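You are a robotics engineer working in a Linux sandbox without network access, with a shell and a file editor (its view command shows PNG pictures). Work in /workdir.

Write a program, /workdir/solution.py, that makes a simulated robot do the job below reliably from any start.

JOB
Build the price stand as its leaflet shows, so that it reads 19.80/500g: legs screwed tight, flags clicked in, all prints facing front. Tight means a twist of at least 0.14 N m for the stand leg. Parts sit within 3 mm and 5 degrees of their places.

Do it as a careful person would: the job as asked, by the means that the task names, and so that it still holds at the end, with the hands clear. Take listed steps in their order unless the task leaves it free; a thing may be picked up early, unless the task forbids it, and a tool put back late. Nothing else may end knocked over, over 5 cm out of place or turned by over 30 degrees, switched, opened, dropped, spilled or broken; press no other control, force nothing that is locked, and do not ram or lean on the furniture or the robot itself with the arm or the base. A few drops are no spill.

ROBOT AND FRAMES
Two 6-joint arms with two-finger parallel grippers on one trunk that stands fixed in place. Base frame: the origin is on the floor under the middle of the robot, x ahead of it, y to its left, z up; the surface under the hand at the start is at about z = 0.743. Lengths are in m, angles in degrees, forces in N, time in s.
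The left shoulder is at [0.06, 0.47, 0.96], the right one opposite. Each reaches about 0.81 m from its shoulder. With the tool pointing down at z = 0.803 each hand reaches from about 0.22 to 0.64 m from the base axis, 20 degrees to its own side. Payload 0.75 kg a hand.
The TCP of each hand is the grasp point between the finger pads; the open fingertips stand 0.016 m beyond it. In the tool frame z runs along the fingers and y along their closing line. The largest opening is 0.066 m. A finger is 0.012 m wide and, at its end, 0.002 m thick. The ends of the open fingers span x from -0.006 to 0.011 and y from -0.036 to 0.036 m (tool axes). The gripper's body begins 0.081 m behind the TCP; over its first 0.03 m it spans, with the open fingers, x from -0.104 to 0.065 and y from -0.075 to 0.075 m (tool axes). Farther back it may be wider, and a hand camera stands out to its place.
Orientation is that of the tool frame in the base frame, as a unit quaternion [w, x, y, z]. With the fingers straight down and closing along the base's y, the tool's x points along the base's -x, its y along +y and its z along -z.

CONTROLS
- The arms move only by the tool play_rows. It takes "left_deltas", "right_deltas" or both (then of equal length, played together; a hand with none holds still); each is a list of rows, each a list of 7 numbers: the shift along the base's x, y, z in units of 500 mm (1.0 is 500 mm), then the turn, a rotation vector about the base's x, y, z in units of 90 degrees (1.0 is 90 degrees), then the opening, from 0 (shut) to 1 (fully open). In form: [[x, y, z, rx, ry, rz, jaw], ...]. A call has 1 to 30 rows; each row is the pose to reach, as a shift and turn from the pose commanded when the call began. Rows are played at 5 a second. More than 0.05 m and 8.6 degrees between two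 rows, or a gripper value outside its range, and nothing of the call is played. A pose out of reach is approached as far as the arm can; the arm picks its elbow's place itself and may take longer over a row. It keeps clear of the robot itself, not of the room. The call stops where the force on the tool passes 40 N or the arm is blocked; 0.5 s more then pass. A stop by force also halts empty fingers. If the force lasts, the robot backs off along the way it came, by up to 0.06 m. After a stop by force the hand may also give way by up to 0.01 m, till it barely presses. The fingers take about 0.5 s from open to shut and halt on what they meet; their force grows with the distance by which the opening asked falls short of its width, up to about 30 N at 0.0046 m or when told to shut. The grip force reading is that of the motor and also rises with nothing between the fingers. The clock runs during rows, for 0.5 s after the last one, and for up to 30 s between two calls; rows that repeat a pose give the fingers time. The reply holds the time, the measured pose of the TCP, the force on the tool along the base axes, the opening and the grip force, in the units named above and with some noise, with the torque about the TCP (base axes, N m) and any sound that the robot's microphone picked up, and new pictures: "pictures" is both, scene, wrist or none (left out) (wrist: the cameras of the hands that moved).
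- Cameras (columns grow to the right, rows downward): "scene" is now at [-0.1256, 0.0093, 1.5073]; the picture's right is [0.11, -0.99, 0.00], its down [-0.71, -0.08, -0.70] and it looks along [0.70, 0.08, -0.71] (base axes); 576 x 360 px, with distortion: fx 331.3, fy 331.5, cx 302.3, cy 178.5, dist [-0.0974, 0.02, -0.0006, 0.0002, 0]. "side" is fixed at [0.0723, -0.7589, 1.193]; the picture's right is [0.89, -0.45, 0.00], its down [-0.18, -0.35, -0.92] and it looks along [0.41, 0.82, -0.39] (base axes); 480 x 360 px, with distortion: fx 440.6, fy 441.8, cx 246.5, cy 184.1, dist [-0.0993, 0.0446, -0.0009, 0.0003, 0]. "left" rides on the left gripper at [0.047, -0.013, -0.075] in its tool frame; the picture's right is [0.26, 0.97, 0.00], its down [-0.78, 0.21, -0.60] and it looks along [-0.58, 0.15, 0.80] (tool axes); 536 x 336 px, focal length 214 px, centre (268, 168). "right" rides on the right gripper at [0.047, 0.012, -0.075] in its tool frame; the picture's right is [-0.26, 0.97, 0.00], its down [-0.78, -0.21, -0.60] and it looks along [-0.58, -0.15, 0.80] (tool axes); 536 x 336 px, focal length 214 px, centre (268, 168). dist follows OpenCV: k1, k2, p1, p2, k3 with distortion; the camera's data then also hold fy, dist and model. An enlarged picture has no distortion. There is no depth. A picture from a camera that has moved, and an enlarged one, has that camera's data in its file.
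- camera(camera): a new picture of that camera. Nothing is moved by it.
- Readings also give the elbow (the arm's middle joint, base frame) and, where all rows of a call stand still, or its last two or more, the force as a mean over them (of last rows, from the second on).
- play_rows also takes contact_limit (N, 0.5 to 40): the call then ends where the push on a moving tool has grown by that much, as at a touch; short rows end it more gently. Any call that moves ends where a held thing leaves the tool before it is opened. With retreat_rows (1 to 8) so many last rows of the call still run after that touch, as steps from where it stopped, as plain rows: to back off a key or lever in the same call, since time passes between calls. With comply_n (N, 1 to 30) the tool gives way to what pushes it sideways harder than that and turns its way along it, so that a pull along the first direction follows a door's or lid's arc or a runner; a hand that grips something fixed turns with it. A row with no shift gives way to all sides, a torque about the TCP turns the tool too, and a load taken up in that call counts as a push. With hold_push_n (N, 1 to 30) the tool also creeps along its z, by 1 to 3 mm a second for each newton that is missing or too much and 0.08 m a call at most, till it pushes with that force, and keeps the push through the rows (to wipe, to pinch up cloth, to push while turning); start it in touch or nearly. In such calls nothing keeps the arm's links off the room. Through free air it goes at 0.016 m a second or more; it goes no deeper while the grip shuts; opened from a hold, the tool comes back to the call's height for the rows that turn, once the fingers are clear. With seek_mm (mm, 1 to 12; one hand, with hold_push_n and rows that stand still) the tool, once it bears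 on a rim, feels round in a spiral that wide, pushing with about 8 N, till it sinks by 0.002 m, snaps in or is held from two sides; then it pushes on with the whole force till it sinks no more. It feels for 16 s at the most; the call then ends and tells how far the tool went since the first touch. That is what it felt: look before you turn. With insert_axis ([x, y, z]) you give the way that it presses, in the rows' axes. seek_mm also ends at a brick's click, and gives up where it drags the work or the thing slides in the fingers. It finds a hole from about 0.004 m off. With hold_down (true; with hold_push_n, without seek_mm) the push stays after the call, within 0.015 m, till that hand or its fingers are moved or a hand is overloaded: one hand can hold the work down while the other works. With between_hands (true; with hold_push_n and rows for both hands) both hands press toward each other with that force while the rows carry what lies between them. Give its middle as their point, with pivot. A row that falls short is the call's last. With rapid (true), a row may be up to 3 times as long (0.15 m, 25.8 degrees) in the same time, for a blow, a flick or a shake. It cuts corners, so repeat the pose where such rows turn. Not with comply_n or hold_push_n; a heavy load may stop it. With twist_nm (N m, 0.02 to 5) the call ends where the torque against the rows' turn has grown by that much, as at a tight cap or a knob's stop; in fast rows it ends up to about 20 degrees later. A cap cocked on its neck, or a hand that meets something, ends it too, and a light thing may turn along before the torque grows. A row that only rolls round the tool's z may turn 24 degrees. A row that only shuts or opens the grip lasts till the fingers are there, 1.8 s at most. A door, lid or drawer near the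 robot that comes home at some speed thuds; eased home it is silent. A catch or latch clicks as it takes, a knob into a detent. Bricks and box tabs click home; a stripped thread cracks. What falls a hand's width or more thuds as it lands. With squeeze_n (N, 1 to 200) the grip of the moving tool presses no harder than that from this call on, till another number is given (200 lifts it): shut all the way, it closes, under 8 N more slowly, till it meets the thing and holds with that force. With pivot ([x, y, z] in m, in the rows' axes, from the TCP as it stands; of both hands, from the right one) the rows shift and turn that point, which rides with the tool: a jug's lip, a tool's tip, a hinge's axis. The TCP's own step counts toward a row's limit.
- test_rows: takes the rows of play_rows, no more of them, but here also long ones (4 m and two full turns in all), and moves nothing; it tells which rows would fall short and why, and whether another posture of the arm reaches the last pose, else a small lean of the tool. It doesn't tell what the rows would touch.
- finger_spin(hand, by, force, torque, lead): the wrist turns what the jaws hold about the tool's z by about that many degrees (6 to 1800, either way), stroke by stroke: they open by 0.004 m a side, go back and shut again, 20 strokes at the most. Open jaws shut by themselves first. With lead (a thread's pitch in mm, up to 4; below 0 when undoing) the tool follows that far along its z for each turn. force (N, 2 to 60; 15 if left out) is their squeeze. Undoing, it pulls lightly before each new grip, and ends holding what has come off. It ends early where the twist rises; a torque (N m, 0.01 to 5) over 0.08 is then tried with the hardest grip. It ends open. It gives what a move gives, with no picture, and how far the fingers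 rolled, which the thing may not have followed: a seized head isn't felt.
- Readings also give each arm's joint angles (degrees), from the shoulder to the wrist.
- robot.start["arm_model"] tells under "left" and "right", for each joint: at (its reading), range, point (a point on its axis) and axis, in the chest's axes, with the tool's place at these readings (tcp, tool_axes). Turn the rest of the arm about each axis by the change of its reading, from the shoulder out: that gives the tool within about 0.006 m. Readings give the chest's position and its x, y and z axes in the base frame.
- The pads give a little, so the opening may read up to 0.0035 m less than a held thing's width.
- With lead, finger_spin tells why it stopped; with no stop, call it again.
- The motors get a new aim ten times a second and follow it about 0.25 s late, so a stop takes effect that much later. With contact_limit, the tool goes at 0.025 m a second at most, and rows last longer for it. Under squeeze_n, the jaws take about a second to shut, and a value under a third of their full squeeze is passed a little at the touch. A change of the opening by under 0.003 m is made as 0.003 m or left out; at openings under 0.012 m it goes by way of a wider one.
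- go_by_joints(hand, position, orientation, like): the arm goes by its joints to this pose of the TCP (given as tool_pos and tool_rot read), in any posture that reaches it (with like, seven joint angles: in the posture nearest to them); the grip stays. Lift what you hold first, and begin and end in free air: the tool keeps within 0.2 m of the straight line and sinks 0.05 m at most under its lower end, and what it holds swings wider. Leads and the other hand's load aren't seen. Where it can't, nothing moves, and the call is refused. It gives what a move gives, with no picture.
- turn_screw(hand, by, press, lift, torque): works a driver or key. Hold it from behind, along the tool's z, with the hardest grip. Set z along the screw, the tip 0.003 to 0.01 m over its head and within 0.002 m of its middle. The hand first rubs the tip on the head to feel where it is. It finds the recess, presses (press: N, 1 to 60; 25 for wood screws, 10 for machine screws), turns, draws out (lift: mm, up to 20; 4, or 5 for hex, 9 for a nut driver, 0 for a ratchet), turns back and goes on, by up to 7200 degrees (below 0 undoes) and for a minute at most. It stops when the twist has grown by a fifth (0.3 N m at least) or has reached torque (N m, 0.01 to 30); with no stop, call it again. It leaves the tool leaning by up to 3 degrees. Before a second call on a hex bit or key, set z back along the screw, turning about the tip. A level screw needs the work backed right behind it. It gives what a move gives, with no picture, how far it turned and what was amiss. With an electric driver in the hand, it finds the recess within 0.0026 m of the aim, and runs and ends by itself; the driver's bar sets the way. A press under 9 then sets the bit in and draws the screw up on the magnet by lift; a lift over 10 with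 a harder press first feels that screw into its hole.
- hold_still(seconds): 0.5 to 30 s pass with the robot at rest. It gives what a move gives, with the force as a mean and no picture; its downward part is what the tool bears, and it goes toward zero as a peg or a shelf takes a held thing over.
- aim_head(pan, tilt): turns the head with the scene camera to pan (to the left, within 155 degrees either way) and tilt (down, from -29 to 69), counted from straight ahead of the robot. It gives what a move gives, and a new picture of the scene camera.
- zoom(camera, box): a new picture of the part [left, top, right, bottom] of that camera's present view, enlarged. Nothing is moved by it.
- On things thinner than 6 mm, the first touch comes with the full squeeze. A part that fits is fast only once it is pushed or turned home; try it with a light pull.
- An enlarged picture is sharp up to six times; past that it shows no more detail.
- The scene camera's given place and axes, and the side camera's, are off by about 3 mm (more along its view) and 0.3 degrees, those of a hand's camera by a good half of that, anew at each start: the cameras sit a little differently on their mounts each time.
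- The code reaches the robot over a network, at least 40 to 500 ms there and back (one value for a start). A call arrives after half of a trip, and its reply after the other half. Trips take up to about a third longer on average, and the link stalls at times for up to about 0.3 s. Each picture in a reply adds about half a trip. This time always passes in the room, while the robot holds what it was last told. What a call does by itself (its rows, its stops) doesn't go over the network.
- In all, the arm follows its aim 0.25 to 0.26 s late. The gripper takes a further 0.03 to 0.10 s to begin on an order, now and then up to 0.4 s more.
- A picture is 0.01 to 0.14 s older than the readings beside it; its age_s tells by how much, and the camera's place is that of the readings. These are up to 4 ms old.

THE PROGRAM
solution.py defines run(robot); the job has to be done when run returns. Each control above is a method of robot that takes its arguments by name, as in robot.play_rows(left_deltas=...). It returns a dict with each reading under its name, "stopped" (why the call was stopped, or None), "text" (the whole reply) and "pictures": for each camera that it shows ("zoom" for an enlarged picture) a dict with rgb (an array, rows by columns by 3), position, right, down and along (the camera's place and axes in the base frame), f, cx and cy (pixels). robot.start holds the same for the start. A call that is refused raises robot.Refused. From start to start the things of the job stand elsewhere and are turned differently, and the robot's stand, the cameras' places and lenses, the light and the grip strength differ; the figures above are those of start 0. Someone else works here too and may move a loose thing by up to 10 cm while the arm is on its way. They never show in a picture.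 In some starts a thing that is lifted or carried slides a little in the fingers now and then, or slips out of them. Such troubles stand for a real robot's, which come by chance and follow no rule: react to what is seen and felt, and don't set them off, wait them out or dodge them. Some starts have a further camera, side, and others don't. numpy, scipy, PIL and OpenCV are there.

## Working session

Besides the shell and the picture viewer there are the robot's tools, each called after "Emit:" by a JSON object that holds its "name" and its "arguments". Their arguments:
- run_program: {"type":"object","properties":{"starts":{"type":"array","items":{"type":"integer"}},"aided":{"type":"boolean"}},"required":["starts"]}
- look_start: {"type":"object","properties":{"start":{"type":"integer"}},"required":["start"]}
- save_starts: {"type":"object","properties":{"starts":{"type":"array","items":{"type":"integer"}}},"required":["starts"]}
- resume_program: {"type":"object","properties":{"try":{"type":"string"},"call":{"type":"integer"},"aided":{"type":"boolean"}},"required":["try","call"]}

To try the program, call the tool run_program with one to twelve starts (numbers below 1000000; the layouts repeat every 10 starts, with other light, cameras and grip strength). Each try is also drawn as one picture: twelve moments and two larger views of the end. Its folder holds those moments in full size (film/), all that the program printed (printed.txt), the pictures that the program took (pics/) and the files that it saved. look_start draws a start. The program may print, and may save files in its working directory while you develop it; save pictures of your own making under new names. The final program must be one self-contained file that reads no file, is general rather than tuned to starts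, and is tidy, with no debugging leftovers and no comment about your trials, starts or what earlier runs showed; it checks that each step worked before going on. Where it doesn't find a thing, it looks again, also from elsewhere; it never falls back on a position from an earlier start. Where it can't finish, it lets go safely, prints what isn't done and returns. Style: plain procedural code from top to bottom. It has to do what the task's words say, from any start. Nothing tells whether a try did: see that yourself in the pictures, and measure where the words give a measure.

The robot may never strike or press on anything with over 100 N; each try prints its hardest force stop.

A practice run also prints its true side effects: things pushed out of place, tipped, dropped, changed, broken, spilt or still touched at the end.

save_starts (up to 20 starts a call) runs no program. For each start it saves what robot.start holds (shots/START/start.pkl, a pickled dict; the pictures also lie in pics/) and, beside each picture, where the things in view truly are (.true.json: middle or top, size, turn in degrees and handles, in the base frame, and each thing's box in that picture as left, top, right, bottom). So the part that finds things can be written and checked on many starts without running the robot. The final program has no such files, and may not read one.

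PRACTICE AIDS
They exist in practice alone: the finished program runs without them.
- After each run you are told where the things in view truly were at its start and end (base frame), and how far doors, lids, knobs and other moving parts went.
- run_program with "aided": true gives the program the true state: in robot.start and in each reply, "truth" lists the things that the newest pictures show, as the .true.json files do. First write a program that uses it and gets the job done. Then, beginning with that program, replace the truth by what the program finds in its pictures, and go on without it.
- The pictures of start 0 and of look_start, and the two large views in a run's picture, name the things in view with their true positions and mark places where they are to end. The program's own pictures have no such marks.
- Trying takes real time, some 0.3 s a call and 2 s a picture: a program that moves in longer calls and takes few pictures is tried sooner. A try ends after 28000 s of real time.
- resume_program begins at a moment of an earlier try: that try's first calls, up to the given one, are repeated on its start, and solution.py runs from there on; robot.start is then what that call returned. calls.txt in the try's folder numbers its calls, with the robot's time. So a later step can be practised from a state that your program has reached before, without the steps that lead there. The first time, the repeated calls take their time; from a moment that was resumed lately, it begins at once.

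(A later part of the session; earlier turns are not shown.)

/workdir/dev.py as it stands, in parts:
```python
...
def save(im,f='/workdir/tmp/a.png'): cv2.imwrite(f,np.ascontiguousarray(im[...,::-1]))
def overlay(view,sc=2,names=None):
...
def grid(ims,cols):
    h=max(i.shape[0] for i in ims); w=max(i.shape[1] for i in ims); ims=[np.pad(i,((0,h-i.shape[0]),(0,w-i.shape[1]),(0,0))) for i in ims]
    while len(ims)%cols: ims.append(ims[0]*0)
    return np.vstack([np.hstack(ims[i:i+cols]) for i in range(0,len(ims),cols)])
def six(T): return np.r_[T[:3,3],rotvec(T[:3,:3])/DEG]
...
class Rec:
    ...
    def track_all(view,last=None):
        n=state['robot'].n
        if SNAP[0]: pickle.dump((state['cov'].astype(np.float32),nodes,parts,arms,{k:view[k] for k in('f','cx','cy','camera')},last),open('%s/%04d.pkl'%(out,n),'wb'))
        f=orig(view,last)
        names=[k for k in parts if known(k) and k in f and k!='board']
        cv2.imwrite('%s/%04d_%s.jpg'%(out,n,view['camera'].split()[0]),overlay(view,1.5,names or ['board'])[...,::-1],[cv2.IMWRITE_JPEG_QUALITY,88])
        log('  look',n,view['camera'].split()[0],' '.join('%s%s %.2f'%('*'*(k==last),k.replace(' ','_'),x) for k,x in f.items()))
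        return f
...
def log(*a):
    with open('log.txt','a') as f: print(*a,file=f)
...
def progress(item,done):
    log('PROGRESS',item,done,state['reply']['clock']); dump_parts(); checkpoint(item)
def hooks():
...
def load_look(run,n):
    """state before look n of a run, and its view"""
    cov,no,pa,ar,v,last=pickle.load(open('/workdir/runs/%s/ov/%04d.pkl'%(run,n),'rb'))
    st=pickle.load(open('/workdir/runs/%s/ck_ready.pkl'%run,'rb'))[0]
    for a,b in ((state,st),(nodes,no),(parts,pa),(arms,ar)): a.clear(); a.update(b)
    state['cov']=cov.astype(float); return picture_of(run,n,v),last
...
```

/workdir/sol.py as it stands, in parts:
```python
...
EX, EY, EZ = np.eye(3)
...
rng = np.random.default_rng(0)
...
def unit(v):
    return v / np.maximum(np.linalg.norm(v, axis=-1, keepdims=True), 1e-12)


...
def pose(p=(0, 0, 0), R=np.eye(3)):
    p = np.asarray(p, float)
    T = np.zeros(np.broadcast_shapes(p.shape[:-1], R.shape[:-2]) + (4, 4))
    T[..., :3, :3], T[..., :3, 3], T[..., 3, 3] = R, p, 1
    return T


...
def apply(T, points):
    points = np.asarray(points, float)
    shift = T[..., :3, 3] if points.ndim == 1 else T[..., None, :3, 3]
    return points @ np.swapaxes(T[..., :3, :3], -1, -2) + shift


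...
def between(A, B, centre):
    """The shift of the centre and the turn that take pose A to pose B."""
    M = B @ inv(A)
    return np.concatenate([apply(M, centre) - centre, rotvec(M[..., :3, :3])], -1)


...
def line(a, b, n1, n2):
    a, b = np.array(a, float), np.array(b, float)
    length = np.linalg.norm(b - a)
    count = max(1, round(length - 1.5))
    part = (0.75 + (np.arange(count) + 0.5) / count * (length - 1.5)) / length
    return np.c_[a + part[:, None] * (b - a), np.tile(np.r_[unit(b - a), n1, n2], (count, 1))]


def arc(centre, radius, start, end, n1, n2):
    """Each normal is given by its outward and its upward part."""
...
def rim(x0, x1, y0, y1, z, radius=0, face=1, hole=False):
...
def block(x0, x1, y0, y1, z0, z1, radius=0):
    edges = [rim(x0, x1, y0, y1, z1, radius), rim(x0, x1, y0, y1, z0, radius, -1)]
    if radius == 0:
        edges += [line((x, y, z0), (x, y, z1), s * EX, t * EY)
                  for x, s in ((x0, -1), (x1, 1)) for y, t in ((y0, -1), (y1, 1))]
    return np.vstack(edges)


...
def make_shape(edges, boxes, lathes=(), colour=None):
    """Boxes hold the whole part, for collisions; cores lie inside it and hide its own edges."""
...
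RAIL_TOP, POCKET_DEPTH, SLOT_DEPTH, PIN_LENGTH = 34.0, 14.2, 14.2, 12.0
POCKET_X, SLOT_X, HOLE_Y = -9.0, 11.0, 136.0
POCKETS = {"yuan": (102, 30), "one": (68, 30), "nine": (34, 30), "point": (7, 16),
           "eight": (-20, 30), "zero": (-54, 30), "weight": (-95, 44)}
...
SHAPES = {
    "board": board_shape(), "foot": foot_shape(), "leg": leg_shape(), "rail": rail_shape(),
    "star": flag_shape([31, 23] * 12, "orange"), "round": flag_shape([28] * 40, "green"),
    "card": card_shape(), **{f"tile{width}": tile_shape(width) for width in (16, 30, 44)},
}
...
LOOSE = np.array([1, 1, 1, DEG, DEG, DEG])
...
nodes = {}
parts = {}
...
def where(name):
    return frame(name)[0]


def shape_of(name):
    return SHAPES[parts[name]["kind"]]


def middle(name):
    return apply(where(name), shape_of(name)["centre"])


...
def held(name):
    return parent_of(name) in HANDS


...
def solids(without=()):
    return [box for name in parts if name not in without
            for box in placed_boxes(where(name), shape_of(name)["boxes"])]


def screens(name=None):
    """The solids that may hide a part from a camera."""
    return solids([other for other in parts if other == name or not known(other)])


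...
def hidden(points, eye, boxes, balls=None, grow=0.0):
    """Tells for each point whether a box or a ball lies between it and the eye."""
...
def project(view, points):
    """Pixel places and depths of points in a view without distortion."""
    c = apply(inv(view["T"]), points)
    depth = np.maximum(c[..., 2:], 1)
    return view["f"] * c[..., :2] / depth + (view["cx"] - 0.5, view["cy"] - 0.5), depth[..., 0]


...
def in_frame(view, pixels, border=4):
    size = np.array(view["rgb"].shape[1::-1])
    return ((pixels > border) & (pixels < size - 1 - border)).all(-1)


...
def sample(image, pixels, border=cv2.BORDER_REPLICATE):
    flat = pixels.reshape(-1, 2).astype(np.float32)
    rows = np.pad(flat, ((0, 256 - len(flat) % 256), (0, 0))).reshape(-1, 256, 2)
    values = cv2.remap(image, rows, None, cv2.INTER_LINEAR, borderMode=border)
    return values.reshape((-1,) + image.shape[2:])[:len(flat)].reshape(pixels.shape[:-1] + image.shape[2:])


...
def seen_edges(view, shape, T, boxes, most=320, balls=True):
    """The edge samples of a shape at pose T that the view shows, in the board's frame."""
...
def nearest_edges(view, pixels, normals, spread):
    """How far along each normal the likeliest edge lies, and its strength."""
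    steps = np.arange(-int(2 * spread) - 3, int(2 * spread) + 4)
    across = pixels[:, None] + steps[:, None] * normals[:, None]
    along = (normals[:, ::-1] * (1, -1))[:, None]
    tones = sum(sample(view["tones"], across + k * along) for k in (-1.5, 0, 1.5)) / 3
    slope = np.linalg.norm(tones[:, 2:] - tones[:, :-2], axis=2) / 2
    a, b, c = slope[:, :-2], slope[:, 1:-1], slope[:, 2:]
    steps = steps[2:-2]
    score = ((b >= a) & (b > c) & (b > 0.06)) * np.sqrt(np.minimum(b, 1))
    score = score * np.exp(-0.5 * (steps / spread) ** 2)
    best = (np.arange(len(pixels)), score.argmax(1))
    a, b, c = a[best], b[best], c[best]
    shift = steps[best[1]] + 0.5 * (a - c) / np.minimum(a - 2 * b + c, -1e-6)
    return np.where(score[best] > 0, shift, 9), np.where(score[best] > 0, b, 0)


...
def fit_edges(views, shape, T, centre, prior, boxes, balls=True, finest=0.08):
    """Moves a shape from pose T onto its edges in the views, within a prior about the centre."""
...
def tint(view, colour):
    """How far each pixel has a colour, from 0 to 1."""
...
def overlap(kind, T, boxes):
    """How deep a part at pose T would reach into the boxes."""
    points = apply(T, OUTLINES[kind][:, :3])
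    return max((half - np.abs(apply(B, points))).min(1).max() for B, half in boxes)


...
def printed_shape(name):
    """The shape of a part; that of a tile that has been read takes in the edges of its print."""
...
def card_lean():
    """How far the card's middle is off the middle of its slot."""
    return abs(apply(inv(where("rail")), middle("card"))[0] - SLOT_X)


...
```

```bash
cd /workdir && cat > tmp/r5.py <<'E'
from dev import *
import re,sys
views=[]
for run in sorted(glob.glob('/workdir/runs/025_start*')):
    run=run.split('/')[-1]; L=open('/workdir/runs/%s/log.txt'%run).read().split('\n')
    for i,l in enumerate(L):
        m=re.match(r'#+ \d+ t=\d+ (let_go) (tile\d+(?: \d)?|rail) (rail|foot)',l)
        if not m: continue
        for l2 in L[i:i+8]:
            m2=re.match(r'  look (\d+) (left|right)',l2)
            if m2: views.append((run,int(m2.group(1)))); break
res={}
def groups():
    g={}
    for s in (-1,1):
        g['pocket x%+d'%s]=np.vstack([line((POCKET_X+s*5.7,y-w/2,34),(POCKET_X+s*5.7,y+w/2,34),EZ,EZ) for y,w in POCKETS.values()]),s*EX
        g['pocket y%+d'%s]=np.vstack([line((POCKET_X-5,y+s*(w/2+.4),34),(POCKET_X+5,y+s*(w/2+.4),34),EZ,EZ) for y,w in POCKETS.values()]),s*EY
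        g['slot x%+d'%s]=line((SLOT_X+s*3.1,-95,34),(SLOT_X+s*3.1,95,34),EZ,EZ),s*EX
        g['slot y%+d'%s]=line((SLOT_X-3,s*95.7,34),(SLOT_X+3,s*95.7,34),EZ,EZ),s*EY
        g['rail x%+d'%s]=line((s*19,-148,34),(s*19,148,34),EZ,EZ),s*EX
        g['rail y%+d'%s]=line((-17,s*150,34),(17,s*150,34),EZ,EZ),s*EY
    return g
offs=np.arange(-1.6,1.61,0.2)
for run,n in views:
    v,last=load_look(run,n); f=track_all(v,last); v['T']=where(v['camera']); T=where('rail'); eye=v['T'][:3,3]
    for k,(e,out) in groups().items():
        p=apply(T,e[:,:3]); px,dep=project(v,p); ok=in_frame(v,px,12)&~hidden(p,eye,screens('rail'),v['balls'],1.5)
        if ok.sum()<4: continue
        P=p[ok][:,None]+offs[None,:,None]*(T[:3,:3]@out)
        a=sample(v['tones'],project(v,P+0.2*(T[:3,:3]@out))[0]); b=sample(v['tones'],project(v,P-0.2*(T[:3,:3]@out))[0])
        prof=(a-b).mean(-1).mean(0); res.setdefault(k,[]).append(prof)
print(' '*12,' '.join('%5.1f'%o for o in offs))
for k,p in res.items(): print('%-10s %2d'%(k,len(p)),' '.join('%5.2f'%x for x in np.mean(p,0)))
E
timeout 550 ./py tmp/r5.py 2>&1 | tail -30
```

```text
              -1.6  -1.4  -1.2  -1.0  -0.8  -0.6  -0.4  -0.2  -0.0   0.2   0.4   0.6   0.8   1.0   1.2   1.4   1.6
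pocket x-1 48 -0.25 -0.19 -0.12 -0.03  0.12  0.35  0.56  0.61  0.49  0.40  0.47  0.69  0.88  0.83  0.59  0.34  0.17
pocket y-1 29 -0.11 -0.05 -0.00  0.03  0.06  0.17  0.41  0.75  1.03  1.07  0.84  0.49  0.26  0.21  0.26  0.25  0.17
slot x-1   55  0.02  0.02  0.01 -0.00 -0.03 -0.08 -0.13 -0.16 -0.08  0.15  0.46  0.69  0.69  0.51  0.30  0.14  0.04
slot y-1    9  0.00  0.12  0.26  0.42  0.51  0.45  0.45  0.57  0.56  0.39  0.28  0.33  0.53  0.63  0.50  0.27  0.11
rail x-1   59  0.03  0.03  0.03  0.03 -0.00 -0.02  0.05  0.28  0.50  0.48  0.28  0.10  0.03  0.02  0.03  0.04  0.04
rail y-1    8  0.06  0.07  0.07  0.07  0.10  0.17  0.28  0.37  0.42  0.43  0.41  0.37  0.31  0.24  0.16  0.08 -0.00
pocket x+1 45 -0.08 -0.05 -0.00  0.06  0.13  0.18  0.18  0.16  0.19  0.31  0.49  0.63  0.63  0.48  0.28  0.13  0.06
pocket y+1 38 -0.11 -0.05 -0.05 -0.05  0.03  0.21  0.47  0.67  0.66  0.50  0.41  0.45  0.49  0.42  0.23  0.02 -0.15
slot x+1   58 -0.12 -0.19 -0.23 -0.21 -0.08  0.15  0.38  0.48  0.49  0.54  0.66  0.84  1.02  0.98  0.69  0.36  0.14
rail x+1   59  0.01 -0.03 -0.09 -0.15 -0.15 -0.03  0.24  0.54  0.60  0.41  0.20  0.06  0.01  0.02  0.05  0.09  0.11
rail y+1   10  0.02  0.04  0.05  0.07  0.09  0.14  0.25  0.38  0.47  0.43  0.27  0.12  0.04 -0.00 -0.01 -0.01 -0.01
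slot y+1   15  0.06  0.02 -0.01  0.07  0.24  0.49  0.67  0.67  0.61  0.60  0.58  0.56  0.55  0.49  0.37  0.21  0.11
```

```bash
cd /workdir && cat > tmp/r6.py <<'E'
from dev import *
import re,sys
views=[]
for run in sorted(glob.glob('/workdir/runs/025_start*')):
    run=run.split('/')[-1]; L=open('/workdir/runs/%s/log.txt'%run).read().split('\n')
    for i,l in enumerate(L):
        m=re.match(r'#+ \d+ t=\d+ (let_go) (tile\d+(?: \d)?) (rail|foot)',l)
        if not m: continue
        for l2 in L[i:i+8]:
            m2=re.match(r'  look (\d+) (left|right|scene)',l2)
            if m2: views.append((run,int(m2.group(1)),m2.group(2)))
def rail(ms):
    box = (-19, 19, -150, 150, 0, RAIL_TOP); edges=[block(*box, 2)]
    for m,my,z in ms:
        edges+=[rim(SLOT_X - 2.5-m, SLOT_X + 2.5+m, -95-my, 95+my, z, hole=True)]
        edges += [rim(POCKET_X - 5-m, POCKET_X + 5+m, y - w / 2 - my, y + w / 2 + my, z,hole=True) for y, w in POCKETS.values()]
    edges += [arc((0, y, RAIL_TOP), 4.76, 0, 2 * np.pi, (0, 1), (0, 1)) for y in (-HOLE_Y, HOLE_Y)]
    return make_shape(edges, [box], colour="dark")
V={'old':[(.65,.45,34)],'outer':[(1.5,1.5,34)],'outerx':[(1.5,.5,34)],'both':[(1.5,1.5,34),(.4,.4,33.3)]}
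R={k:[] for k in V}; S={k:rail(m) for k,m in V.items()}
for run,n,cam in views:
  for k in V:
    SHAPES['rail']=S[k]
    v,last=load_look(run,n); parts[last]['lost']=True; f=track_all(v,None); parts[last]['lost']=False
    v['T']=where(v['camera']); T=where(last); c=middle(last)
    fit=fit_edges([v],printed_shape(last),T,c,np.diag((LOOSE*(1,1,4*(cam!='scene'),1,1,1))**2),screens(last))
    if fit: R[k].append(np.r_[cam!='scene',f.get('rail',0),between(T,fit['T'],c)[:3]])
for k,r in R.items():
    r=np.array(r)
    for h in (0,1): print(k,h,r[r[:,0]==h,1:].mean(0),r[r[:,0]==h,1:].std(0))
E
timeout 570 ./py tmp/r6.py 2>&1 | tail -30
```

```text
old 0 [0.88 0.45 0.07 0.  ] [0.06 0.59 0.41 0.  ]
old 1 [ 0.68 -0.04  0.05  1.34] [0.11 0.26 0.35 0.93]
outer 0 [0.72 0.36 0.07 0.  ] [0.06 0.59 0.44 0.  ]
outer 1 [ 0.69 -0.04  0.    1.4 ] [0.13 0.21 0.25 1.13]
outerx 0 [0.79 0.36 0.07 0.  ] [0.04 0.59 0.41 0.  ]
outerx 1 [ 0.75 -0.05  0.03  1.35] [0.12 0.19 0.35 0.96]
both 0 [0.77 0.38 0.07 0.  ] [0.05 0.59 0.42 0.  ]
both 1 [0.71 0.   0.04 1.28] [0.11 0.22 0.32 0.97]
```

```bash
cd /workdir && for r in runs/025_start12{0,1,3,4,7,8,9}; do echo $r $(grep -E "PROGRESS (card|click|straight)|part card rail" $r/log.txt | sed 's/PROGRESS//; s/part card rail//' | tr -s ' ' | awk '/^ (card|click|straight)/{printf "%s:%s ",$1,substr($2,1,4); p=1; next} p{printf "[%s %s] ",$1,$5; p=0}'); done; cat > tmp/r1.py <<'E'
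from dev import *
import re
L=open('/workdir/runs/025_start127/log.txt').read().split('\n')
k=[i for i,l in enumerate(L) if 'straighten_card' in l][0]
ims=[]
for l in L[k-16:k+24]:
    m=re.match(r'  look (\d+) .*\*card',l)
    if m:
        v,last=load_look('025_start127',int(m.group(1))); a=six(nodes['card']['T']); f=track_all(v,last); print(m.group(1),v['camera'],a,six(nodes['card']['T']),'lean %.2f'%card_lean(),'%.2f'%f['card'],six(nodes['rail']['T']),six(nodes['foot']['T']))
        if v['camera']=='scene': ims.append(overlay(v,2.5,['card','rail']))
save(ims[-1])
E
./py tmp/r1.py
```

```text
runs/025_start120 card:True [[11.3 3.3] click:True [[11.3 -0.8]
runs/025_start121 card:True [[11.2 -0.] click:True [[11.4 0.2]
runs/025_start123 card:True [[11.3 -0.] click:True [[11.8 0.]
runs/025_start124 card:True [[11.1 -0.] click:True [[12.5 -0.5]
runs/025_start127 card:True [[11. -1.4] click:True [[13.1 1.4] straight:3.31 [[10.9 -2.9] click:True [[10.9 -2.9] straight:2.22 [[11.5 -2.5] click:True [[11.5 -2.5] straight:3.22 [[10.9 -2.9] click:True [[10.9 -2.9] straight:3.12 [[11.1 -3.] click:True [[11.1 -3.] straight:0.69 [[11.8 -0.1]
runs/025_start128 card:True [[10.9 0.2] click:Fals [[13.6 -0.8] straight:0.43 [[11.7 -0.3]
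runs/025_start129 card:True [[11.2 3.4] click:True [[12. 2.6] straight:0.61 [[12.1 -0.4]
971 scene [13.1   0.96 21.22 -0.05  1.39 -0.07] [13.53  0.42 19.75 -0.03  2.06 -0.04] lean 4.78 0.99 [-0.06  0.05 62.02  0.06 -0.42 -0.06] [-28.14   1.62   0.     0.     0.     0.37]
982 scene [14.02  0.14 18.68 -0.03  2.49 -0.04] [14.1   0.13 18.59 -0.04  2.5  -0.04] lean 5.83 0.94 [-0.04  0.05 62.03  0.06 -0.45 -0.06] [-28.2    1.61   0.     0.     0.     0.42]
983 right camera [14.1   0.13 18.59 -0.04  2.5  -0.04] [14.19  0.08 18.49 -0.07  2.51 -0.09] lean 5.93 1.00 [-0.05  0.05 62.03  0.06 -0.45 -0.06] [-28.21   1.61   0.     0.     0.     0.43]
985 scene [14.19  0.08 18.49 -0.07  2.51 -0.09] [14.22  0.07 18.46 -0.07  2.51 -0.09] lean 5.96 0.93 [-0.05  0.05 62.03  0.06 -0.46 -0.06] [-28.21   1.61   0.     0.     0.     0.43]
986 right camera [14.22  0.07 18.46 -0.07  2.51 -0.09] [14.24  0.05 18.45 -0.08  2.51 -0.11] lean 5.97 0.97 [-0.05  0.05 62.03  0.06 -0.46 -0.06] [-28.21   1.61   0.     0.     0.     0.43]
996 scene [11.  -0.  19.8  0.   0.   0. ] [11.05  0.1  19.78 -0.01 -3.17  0.  ] lean 3.41 1.00 [-0.04  0.05 62.03  0.06 -0.46 -0.06] [-28.21   1.61   0.     0.     0.     0.43]
```

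View /workdir/tmp/a.png

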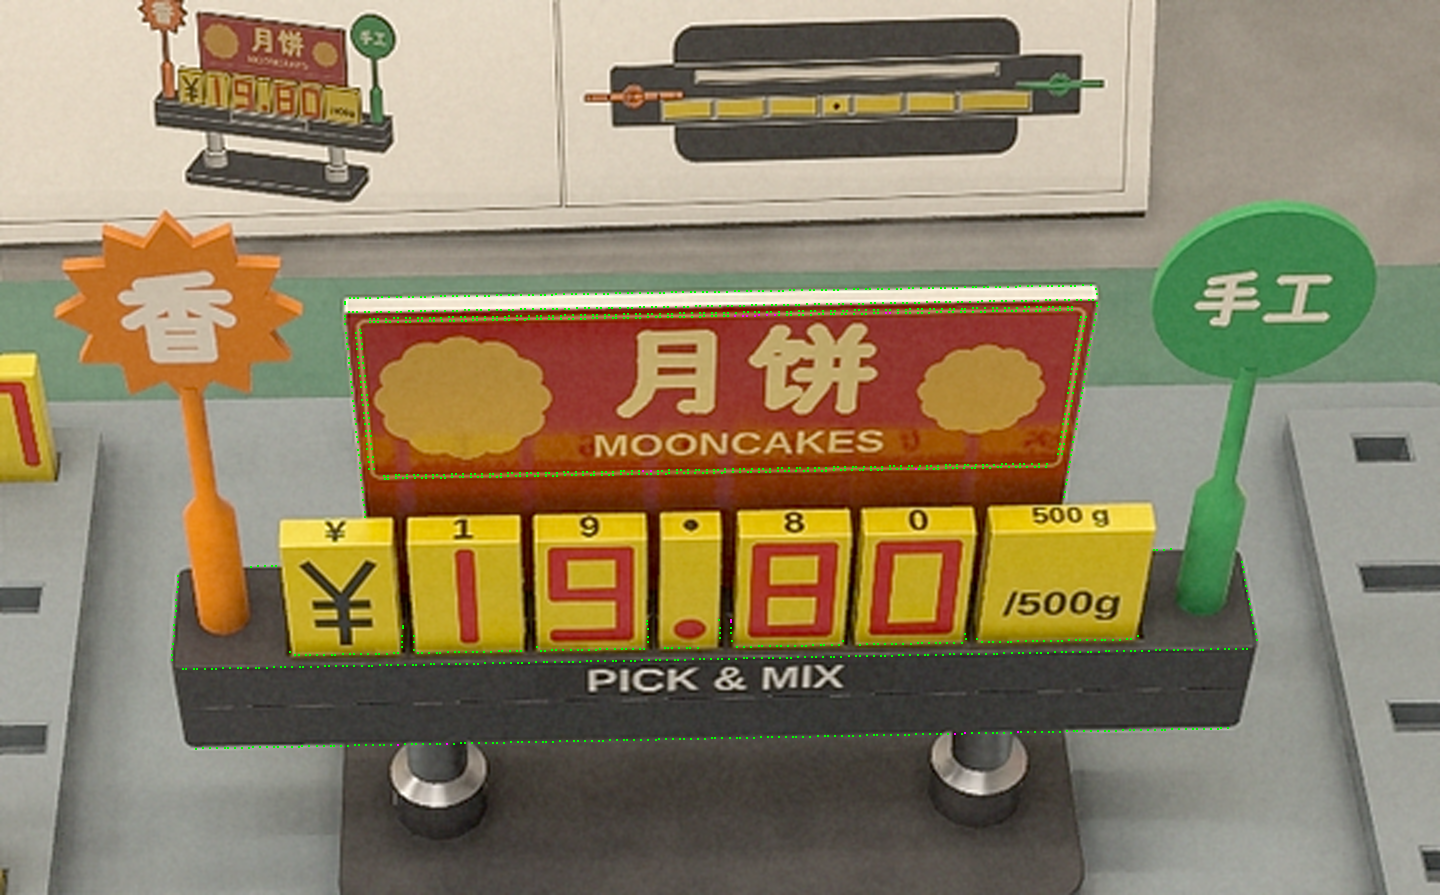

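```bash
cd /workdir && cat > tmp/r7.py <<'E'
from dev import *
import re
for run in sorted(glob.glob('/workdir/runs/025_start*')):
    run=run.split('/')[-1]; L=open('/workdir/runs/%s/log.txt'%run).read().split('\n'); out=[]
    for cam in ('scene','left','right'):
        ns=[int(l.split()[1]) for l in L if re.match(r'  look \d+ '+cam,l)]
        for n in ns[len(ns)//3::len(ns)//3][:1]:
            v,last=load_look(run,n); h,w=v['rgb'].shape[:2]
            px=rng.uniform((10,10),(w-10,h-10),(2000,2)); a=rng.uniform(0,6.3,2000); nr=np.c_[np.cos(a),np.sin(a)]
            sh,st=nearest_edges(v,px,nr,1.2); g=np.median(np.linalg.norm(v['tones'][:,2:]-v['tones'][:,:-2],axis=2))/2
            out.append('%s grain %.3f false %.2f (2x %.2f 2.5x %.2f)'%(cam,g,((abs(sh)<1.2)&(st>0)).mean(),((abs(sh)<1.2)&(st>2*g)).mean(),((abs(sh)<1.2)&(st>2.5*g)).mean()))
    print(run[-3:],' | '.join(out))
E
./py tmp/r7.py; grep -n -B1 -A1 "look 2[01][0-9] " runs/025_start122/log.txt | grep look | cut -c1-200 | head -12
```

```text
120 scene grain 0.079 false 0.44 (2x 0.21 2.5x 0.18) | left grain 0.057 false 0.31 (2x 0.12 2.5x 0.09) | right grain 0.034 false 0.14 (2x 0.11 2.5x 0.08)
121 scene grain 0.055 false 0.32 (2x 0.15 2.5x 0.13) | left grain 0.071 false 0.42 (2x 0.10 2.5x 0.06) | right grain 0.081 false 0.39 (2x 0.15 2.5x 0.13)
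122 scene grain 0.069 false 0.33 (2x 0.19 2.5x 0.17) | left grain 0.042 false 0.17 (2x 0.11 2.5x 0.08) | right grain 0.083 false 0.37 (2x 0.13 2.5x 0.11)
123 scene grain 0.051 false 0.35 (2x 0.25 2.5x 0.22) | left grain 0.043 false 0.20 (2x 0.15 2.5x 0.12) | right grain 0.034 false 0.13 (2x 0.11 2.5x 0.09)
124 scene grain 0.053 false 0.33 (2x 0.21 2.5x 0.18) | left grain 0.050 false 0.30 (2x 0.14 2.5x 0.10) | right grain 0.045 false 0.22 (2x 0.12 2.5x 0.08)
127 scene grain 0.087 false 0.41 (2x 0.20 2.5x 0.18) | left grain 0.036 false 0.15 (2x 0.12 2.5x 0.09) | right grain 0.060 false 0.35 (2x 0.10 2.5x 0.06)
128 scene grain 0.055 false 0.32 (2x 0.22 2.5x 0.20) | left grain 0.075 false 0.34 (2x 0.13 2.5x 0.11) | right grain 0.035 false 0.17 (2x 0.13 2.5x 0.09)
129 scene grain 0.057 false 0.32 (2x 0.23 2.5x 0.20) | left grain 0.062 false 0.30 (2x 0.16 2.5x 0.14) | right grain 0.042 false 0.22 (2x 0.18 2.5x 0.16)
212:  look 200 scene board 0.91 foot 0.99 star 0.94 round 0.89 tile30_2 0.91 *leg_1 0.88
213:  look 201 right board 0.98 tile30_2 0.91 *leg_1 0.85
216:  look 204 scene board 0.95 foot 1.00 round 0.88 tile30_2 0.90 *leg_1 0.91
217:  look 205 right board 0.96 foot 0.66 tile30_2 0.89 *leg_1 0.87
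223:  look 208 scene board 0.99 *card 0.97
224:  look 209 scene board 0.96 foot 0.99 round 0.88 tile30_2 0.91 *tile30_3 0.84
225:  look 210 scene board 0.94 foot 1.00 card 0.96 star 0.83 round 0.87 leg_0 0.88 tile30_2 0.91 *leg_1 0.89
226:  look 211 right board 0.78 rail 0.89 foot 0.99 card 0.44 star 0.68 round 0.78 leg_0 0.82 tile44 0.95 tile30_0 0.95 tile30_5 0.92 *leg_1 0.88
228:  look 213 scene board 0.95 foot 1.00 star 0.86 round 0.88 leg_0 0.87 tile30_2 0.94 *leg_1 0.90
229:  look 214 right board 0.96 foot 0.78 card 0.40 star 0.76 round 0.77 leg_0 0.93 tile44 0.98 tile30_0 1.00 tile30_5 0.98 *leg_1 0.90
232:  look 217 scene board 0.94 foot 1.00 star 0.86 round 0.88 leg_0 0.87 tile30_2 0.92 *leg_1 0.88
233:  look 218 right board 0.98 foot 0.63 card 0.43 star 0.87 round 0.77 leg_0 0.92 tile44 0.98 tile30_0 1.00 tile30_5 1.00 *leg_1 0.90
```

```bash
cd /workdir && grep -n "tile30_3" runs/025_start122/log.txt | grep -o "look [0-9]* [a-z]*\|.\?tile30_3 [0-9.]*" | paste - - | tr '\n' ';' | cut -c1-900; cat > tmp/r8.py <<'E'
from dev import *
import re,sys
def share(view,name,T):
    e=seen_edges(view,shape_of(name),T,screens(name)); e=e[(e[:,6:9]*e[:,9:]).sum(1)<.99]
    if len(e)<20: return None
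    return sample(tint(view,shape_of(name)['colour']).astype(np.float32),project(view,e[:,:3]-1.5*(e[:,6:9]+e[:,9:]))[0]).mean()
R=[]
for run in sorted(glob.glob('/workdir/runs/025_start*')):
    run=run.split('/')[-1]; L=open('/workdir/runs/%s/log.txt'%run).read().split('\n')
    ns=[int(l.split()[1]) for l in L if re.match(r'  look \d+ .*\*(tile|star|round)',l)]
    for n in (ns[::4] if run[-3:]!='122' else ns):
        try: v,last=load_look(run,n)
        except Exception: continue
        f=track_all(v,last); v['T']=where(v['camera'])
        for k in f:
            if k.startswith('tile') and k==last or k in('star','round') and k==last:
                s=share(v,k,where(k))
                if s is not None: R.append((int(run[-3:]),n,v['camera'][:5],k,round(f[k],2),round(float(s),2),held(k)))
for kind in ('tile','star','round'):
  for cam in (0,1):
    x=np.array([r[5] for r in R if r[3].startswith(kind) and (r[2]=='scene')==cam]); print(kind,'scene' if cam else 'hand',len(x),np.percentile(x,[0,2,10,50]))
print(sorted([r for r in R if r[3].startswith('tile')],key=lambda r:r[5])[:12])
E
timeout 570 ./py tmp/r8.py
```

```text
look 39 right	 tile30_3 1.00;look 92 left	 tile30_3 0.90;look 95 left	 tile30_3 0.88;look 99 left	 tile30_3 0.84;look 104 left	 tile30_3 0.95;look 209 scene	*tile30_3 0.84;look 301 right	 tile30_3 0.83;look 368 scene	*tile30_3 0.80;look 378 right	 tile30_3 0.52;look 381 right	 tile30_3 0.78;look 384 right	 tile30_3 0.76;look 389 right	 tile30_3 0.78;
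tile hand 205 [0.45 0.51 0.78 0.97]
tile scene 188 [0.   0.55 0.95 1.  ]
star hand 30 [0.8  0.81 0.85 0.93]
star scene 25 [0.98 0.98 0.99 1.  ]
round hand 34 [0.34 0.34 0.38 0.53]
round scene 30 [0.83 0.84 0.85 0.96]
[(123, 615, 'scene', 'tile30 4', 0.17, 0.0, False), (122, 363, 'scene', 'tile30 2', 0.37, 0.15, False), (123, 657, 'scene', 'tile30 4', 0.9, 0.42, True), (120, 719, 'right', 'tile30 7', 1.0, 0.45, False), (124, 527, 'right', 'tile30 7', 0.78, 0.47, True), (121, 583, 'right', 'tile30 4', 1.0, 0.5, False), (120, 711, 'right', 'tile30 7', 0.84, 0.51, True), (120, 806, 'left ', 'tile44', 0.9, 0.51, True), (128, 423, 'scene', 'tile30 7', 0.98, 0.51, False), (124, 584, 'right', 'tile16', 1.0, 0.52, False), (124, 521, 'right', 'tile30 7', 0.78, 0.55, True), (124, 161, 'scene', 'tile30 5', 0.97, 0.56, False)]
```

```bash
cd /workdir && cat > tmp/r9.py <<'E'
from dev import *
import re,sys,inspect as I
src=I.getsource(sol.nearest_edges).replace('for k in (-1.5, 0, 1.5)) / 3','for k in VAR[0]) / len(VAR[0])').replace('(b > 0.06)','(b > max(VAR[2],VAR[1]*view["grain"]))')
sol.VAR=None; exec(src,sol.__dict__)
VS={'old':((-1.5,0,1.5),0,.06),'3x1.6':((-1.5,0,1.5),1.6,.06),'5x1.2':((-3,-1.5,0,1.5,3),1.2,.05),'5x1.6':((-3,-1.5,0,1.5,3),1.6,.05)}
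R={k:{} for k in VS}
for run in sorted(glob.glob('/workdir/runs/025_start*')):
    run=run.split('/')[-1]; L=open('/workdir/runs/%s/log.txt'%run).read().split('\n')
    ns=[int(l.split()[1]) for l in L if re.match(r'  look \d+ .*\*',l)]
    for n in ns[::13]+[209,368]*(run[-3:]=='122'):
        try: v,last=load_look(run,n)
        except Exception: continue
        v['grain']=np.median(np.linalg.norm(v['tones'][:,2:]-v['tones'][:,:-2],axis=2))/2
        sol.VAR=VS['old']; f=track_all(v,last); v['T']=where(v['camera'])
        if last not in f: continue
        for k in VS:
            sol.VAR=VS[k]; c=middle(last); key=parts[last]['kind'][:4]+' '+('scene' if v['camera']=='scene' else 'hand')
            fit=fit_edges([v],printed_shape(last),where(last),c,np.diag((.3*LOOSE)**2),screens(last))
            d=unit(rng.normal(0,1,3)*(1,1,0))*25
            bad=fit_edges([v],printed_shape(last),pose(d)@where(last),c+d,np.diag((LOOSE*(2,2,2,5,5,5))**2),screens(last))
            if fit and bad: R[k].setdefault(key,[]).append((fit['support'],bad['support']))
            if run[-3:]=='122' and n in(209,368): print(n,k,fit['support'])
for key in sorted(R['old']):
    print('%-11s'%key,len(R['old'][key]),' | '.join('%s good %.2f %.2f bad %.2f %.2f'%(k,*np.percentile(np.array(R[k][key])[:,0],(5,50)),*np.percentile(np.array(R[k][key])[:,1],(50,95))) for k in VS))
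E
timeout 570 ./py tmp/r9.py
```

```text
209 old 0.8470588235294118
209 3x1.6 0.788235294117647
209 5x1.2 0.8235294117647058
209 5x1.6 0.7764705882352941
368 old 0.8497266025844682
368 3x1.6 0.7250374158961083
368 5x1.2 0.787290644909213
368 5x1.6 0.7250372970889636
card hand   6 old good 0.77 0.98 bad 0.61 0.89 | 3x1.6 good 0.76 0.98 bad 0.72 0.98 | 5x1.2 good 0.77 0.97 bad 0.75 0.96 | 5x1.6 good 0.76 0.97 bad 0.66 0.90
card scene  20 old good 0.70 0.95 bad 0.54 0.70 | 3x1.6 good 0.63 0.95 bad 0.45 0.80 | 5x1.2 good 0.65 0.96 bad 0.52 0.72 | 5x1.6 good 0.63 0.96 bad 0.41 0.66
leg hand    27 old good 0.85 0.90 bad 0.51 0.63 | 3x1.6 good 0.84 0.90 bad 0.35 0.50 | 5x1.2 good 0.86 0.89 bad 0.43 0.51 | 5x1.6 good 0.85 0.89 bad 0.38 0.51
leg scene   26 old good 0.76 0.87 bad 0.53 0.68 | 3x1.6 good 0.77 0.86 bad 0.46 0.64 | 5x1.2 good 0.74 0.85 bad 0.52 0.66 | 5x1.6 good 0.74 0.85 bad 0.47 0.59
rail hand   6 old good 0.37 0.55 bad 0.50 0.70 | 3x1.6 good 0.25 0.44 bad 0.42 0.51 | 5x1.2 good 0.27 0.49 bad 0.49 0.70 | 5x1.6 good 0.24 0.43 bad 0.37 0.55
rail scene  6 old good 0.52 0.91 bad 0.60 0.68 | 3x1.6 good 0.47 0.90 bad 0.50 0.71 | 5x1.2 good 0.46 0.92 bad 0.51 0.61 | 5x1.6 good 0.45 0.92 bad 0.39 0.47
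roun hand   11 old good 0.60 0.70 bad 0.40 0.52 | 3x1.6 good 0.58 0.69 bad 0.41 0.60 | 5x1.2 good 0.58 0.68 bad 0.44 0.56 | 5x1.6 good 0.56 0.68 bad 0.39 0.52
roun scene  6 old good 0.83 0.86 bad 0.45 0.64 | 3x1.6 good 0.82 0.85 bad 0.51 0.67 | 5x1.2 good 0.80 0.85 bad 0.41 0.53 | 5x1.6 good 0.79 0.85 bad 0.33 0.51
star hand   7 old good 0.54 0.64 bad 0.43 0.64 | 3x1.6 good 0.52 0.60 bad 0.50 0.56 | 5x1.2 good 0.51 0.60 bad 0.49 0.64 | 5x1.6 good 0.50 0.62 bad 0.41 0.48
star scene  13 old good 0.73 0.82 bad 0.45 0.52 | 3x1.6 good 0.73 0.81 bad 0.39 0.50 | 5x1.2 good 0.69 0.82 bad 0.37 0.49 | 5x1.6 good 0.68 0.81 bad 0.32 0.41
tile hand   51 old good 0.79 0.95 bad 0.50 0.86 | 3x1.6 good 0.79 0.96 bad 0.45 0.75 | 5x1.2 good 0.78 0.96 bad 0.47 0.75 | 5x1.6 good 0.78 0.96 bad 0.42 0.66
tile scene  60 old good 0.71 0.95 bad 0.61 0.80 | 3x1.6 good 0.73 0.95 bad 0.52 0.87 | 5x1.2 good 0.78 0.96 bad 0.57 0.85 | 5x1.6 good 0.76 0.95 bad 0.54 0.85
```

```bash
cd /workdir && cat > tmp/r1.py <<'E'
from dev import *
ims=[]
for n in (104,209,301,368):
    v,last=load_look('025_start122',n); nm='tile30 3'; a=six(where(nm)); f=track_all(v,last); print(n,a,six(where(nm)),f.get(nm),overlap('tile30',where(nm),solids([nm])))
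    px=project(v,middle(nm)[None])[0][0]; s=3; im=overlay(v,s,[nm]); x,y=np.clip(px*s-250,0,np.array(im.shape[1::-1])-500).astype(int); ims.append(im[y:y+500,x:x+500])
save(grid(ims,4)[:, :]) 
E
./py tmp/r1.py; python3 -c "
from PIL import Image
im=Image.open('tmp/a.png'); im.resize((1500,375)).save('tmp/a.png')"
```

```text
104 [ -37.67 -165.53   27.56   -0.44   -0.21   70.59] [ -37.73 -165.5    27.6    -0.42   -0.23   70.73] 0.9636363636363636 0.5175787101991318
209 [ -37.77 -165.43   27.61   -0.45   -0.26   70.72] [ -31.54 -170.28   27.69   -0.53   -0.03   70.47] 0.8235294117647058 0.42572872914779936
301 [ -31.51 -170.27   27.69   -0.57   -0.05   70.46] [ -32.78 -167.22   27.65  -10.41    5.16   69.41] 0.8529411764705882 1.6497078768248095
368 [ -31.73 -169.22   27.62    0.51   -6.85   68.09] [ -21.44 -173.67   29.2   -13.13  -11.24   71.37] 0.7393981986998446 1.9397484938036982
```

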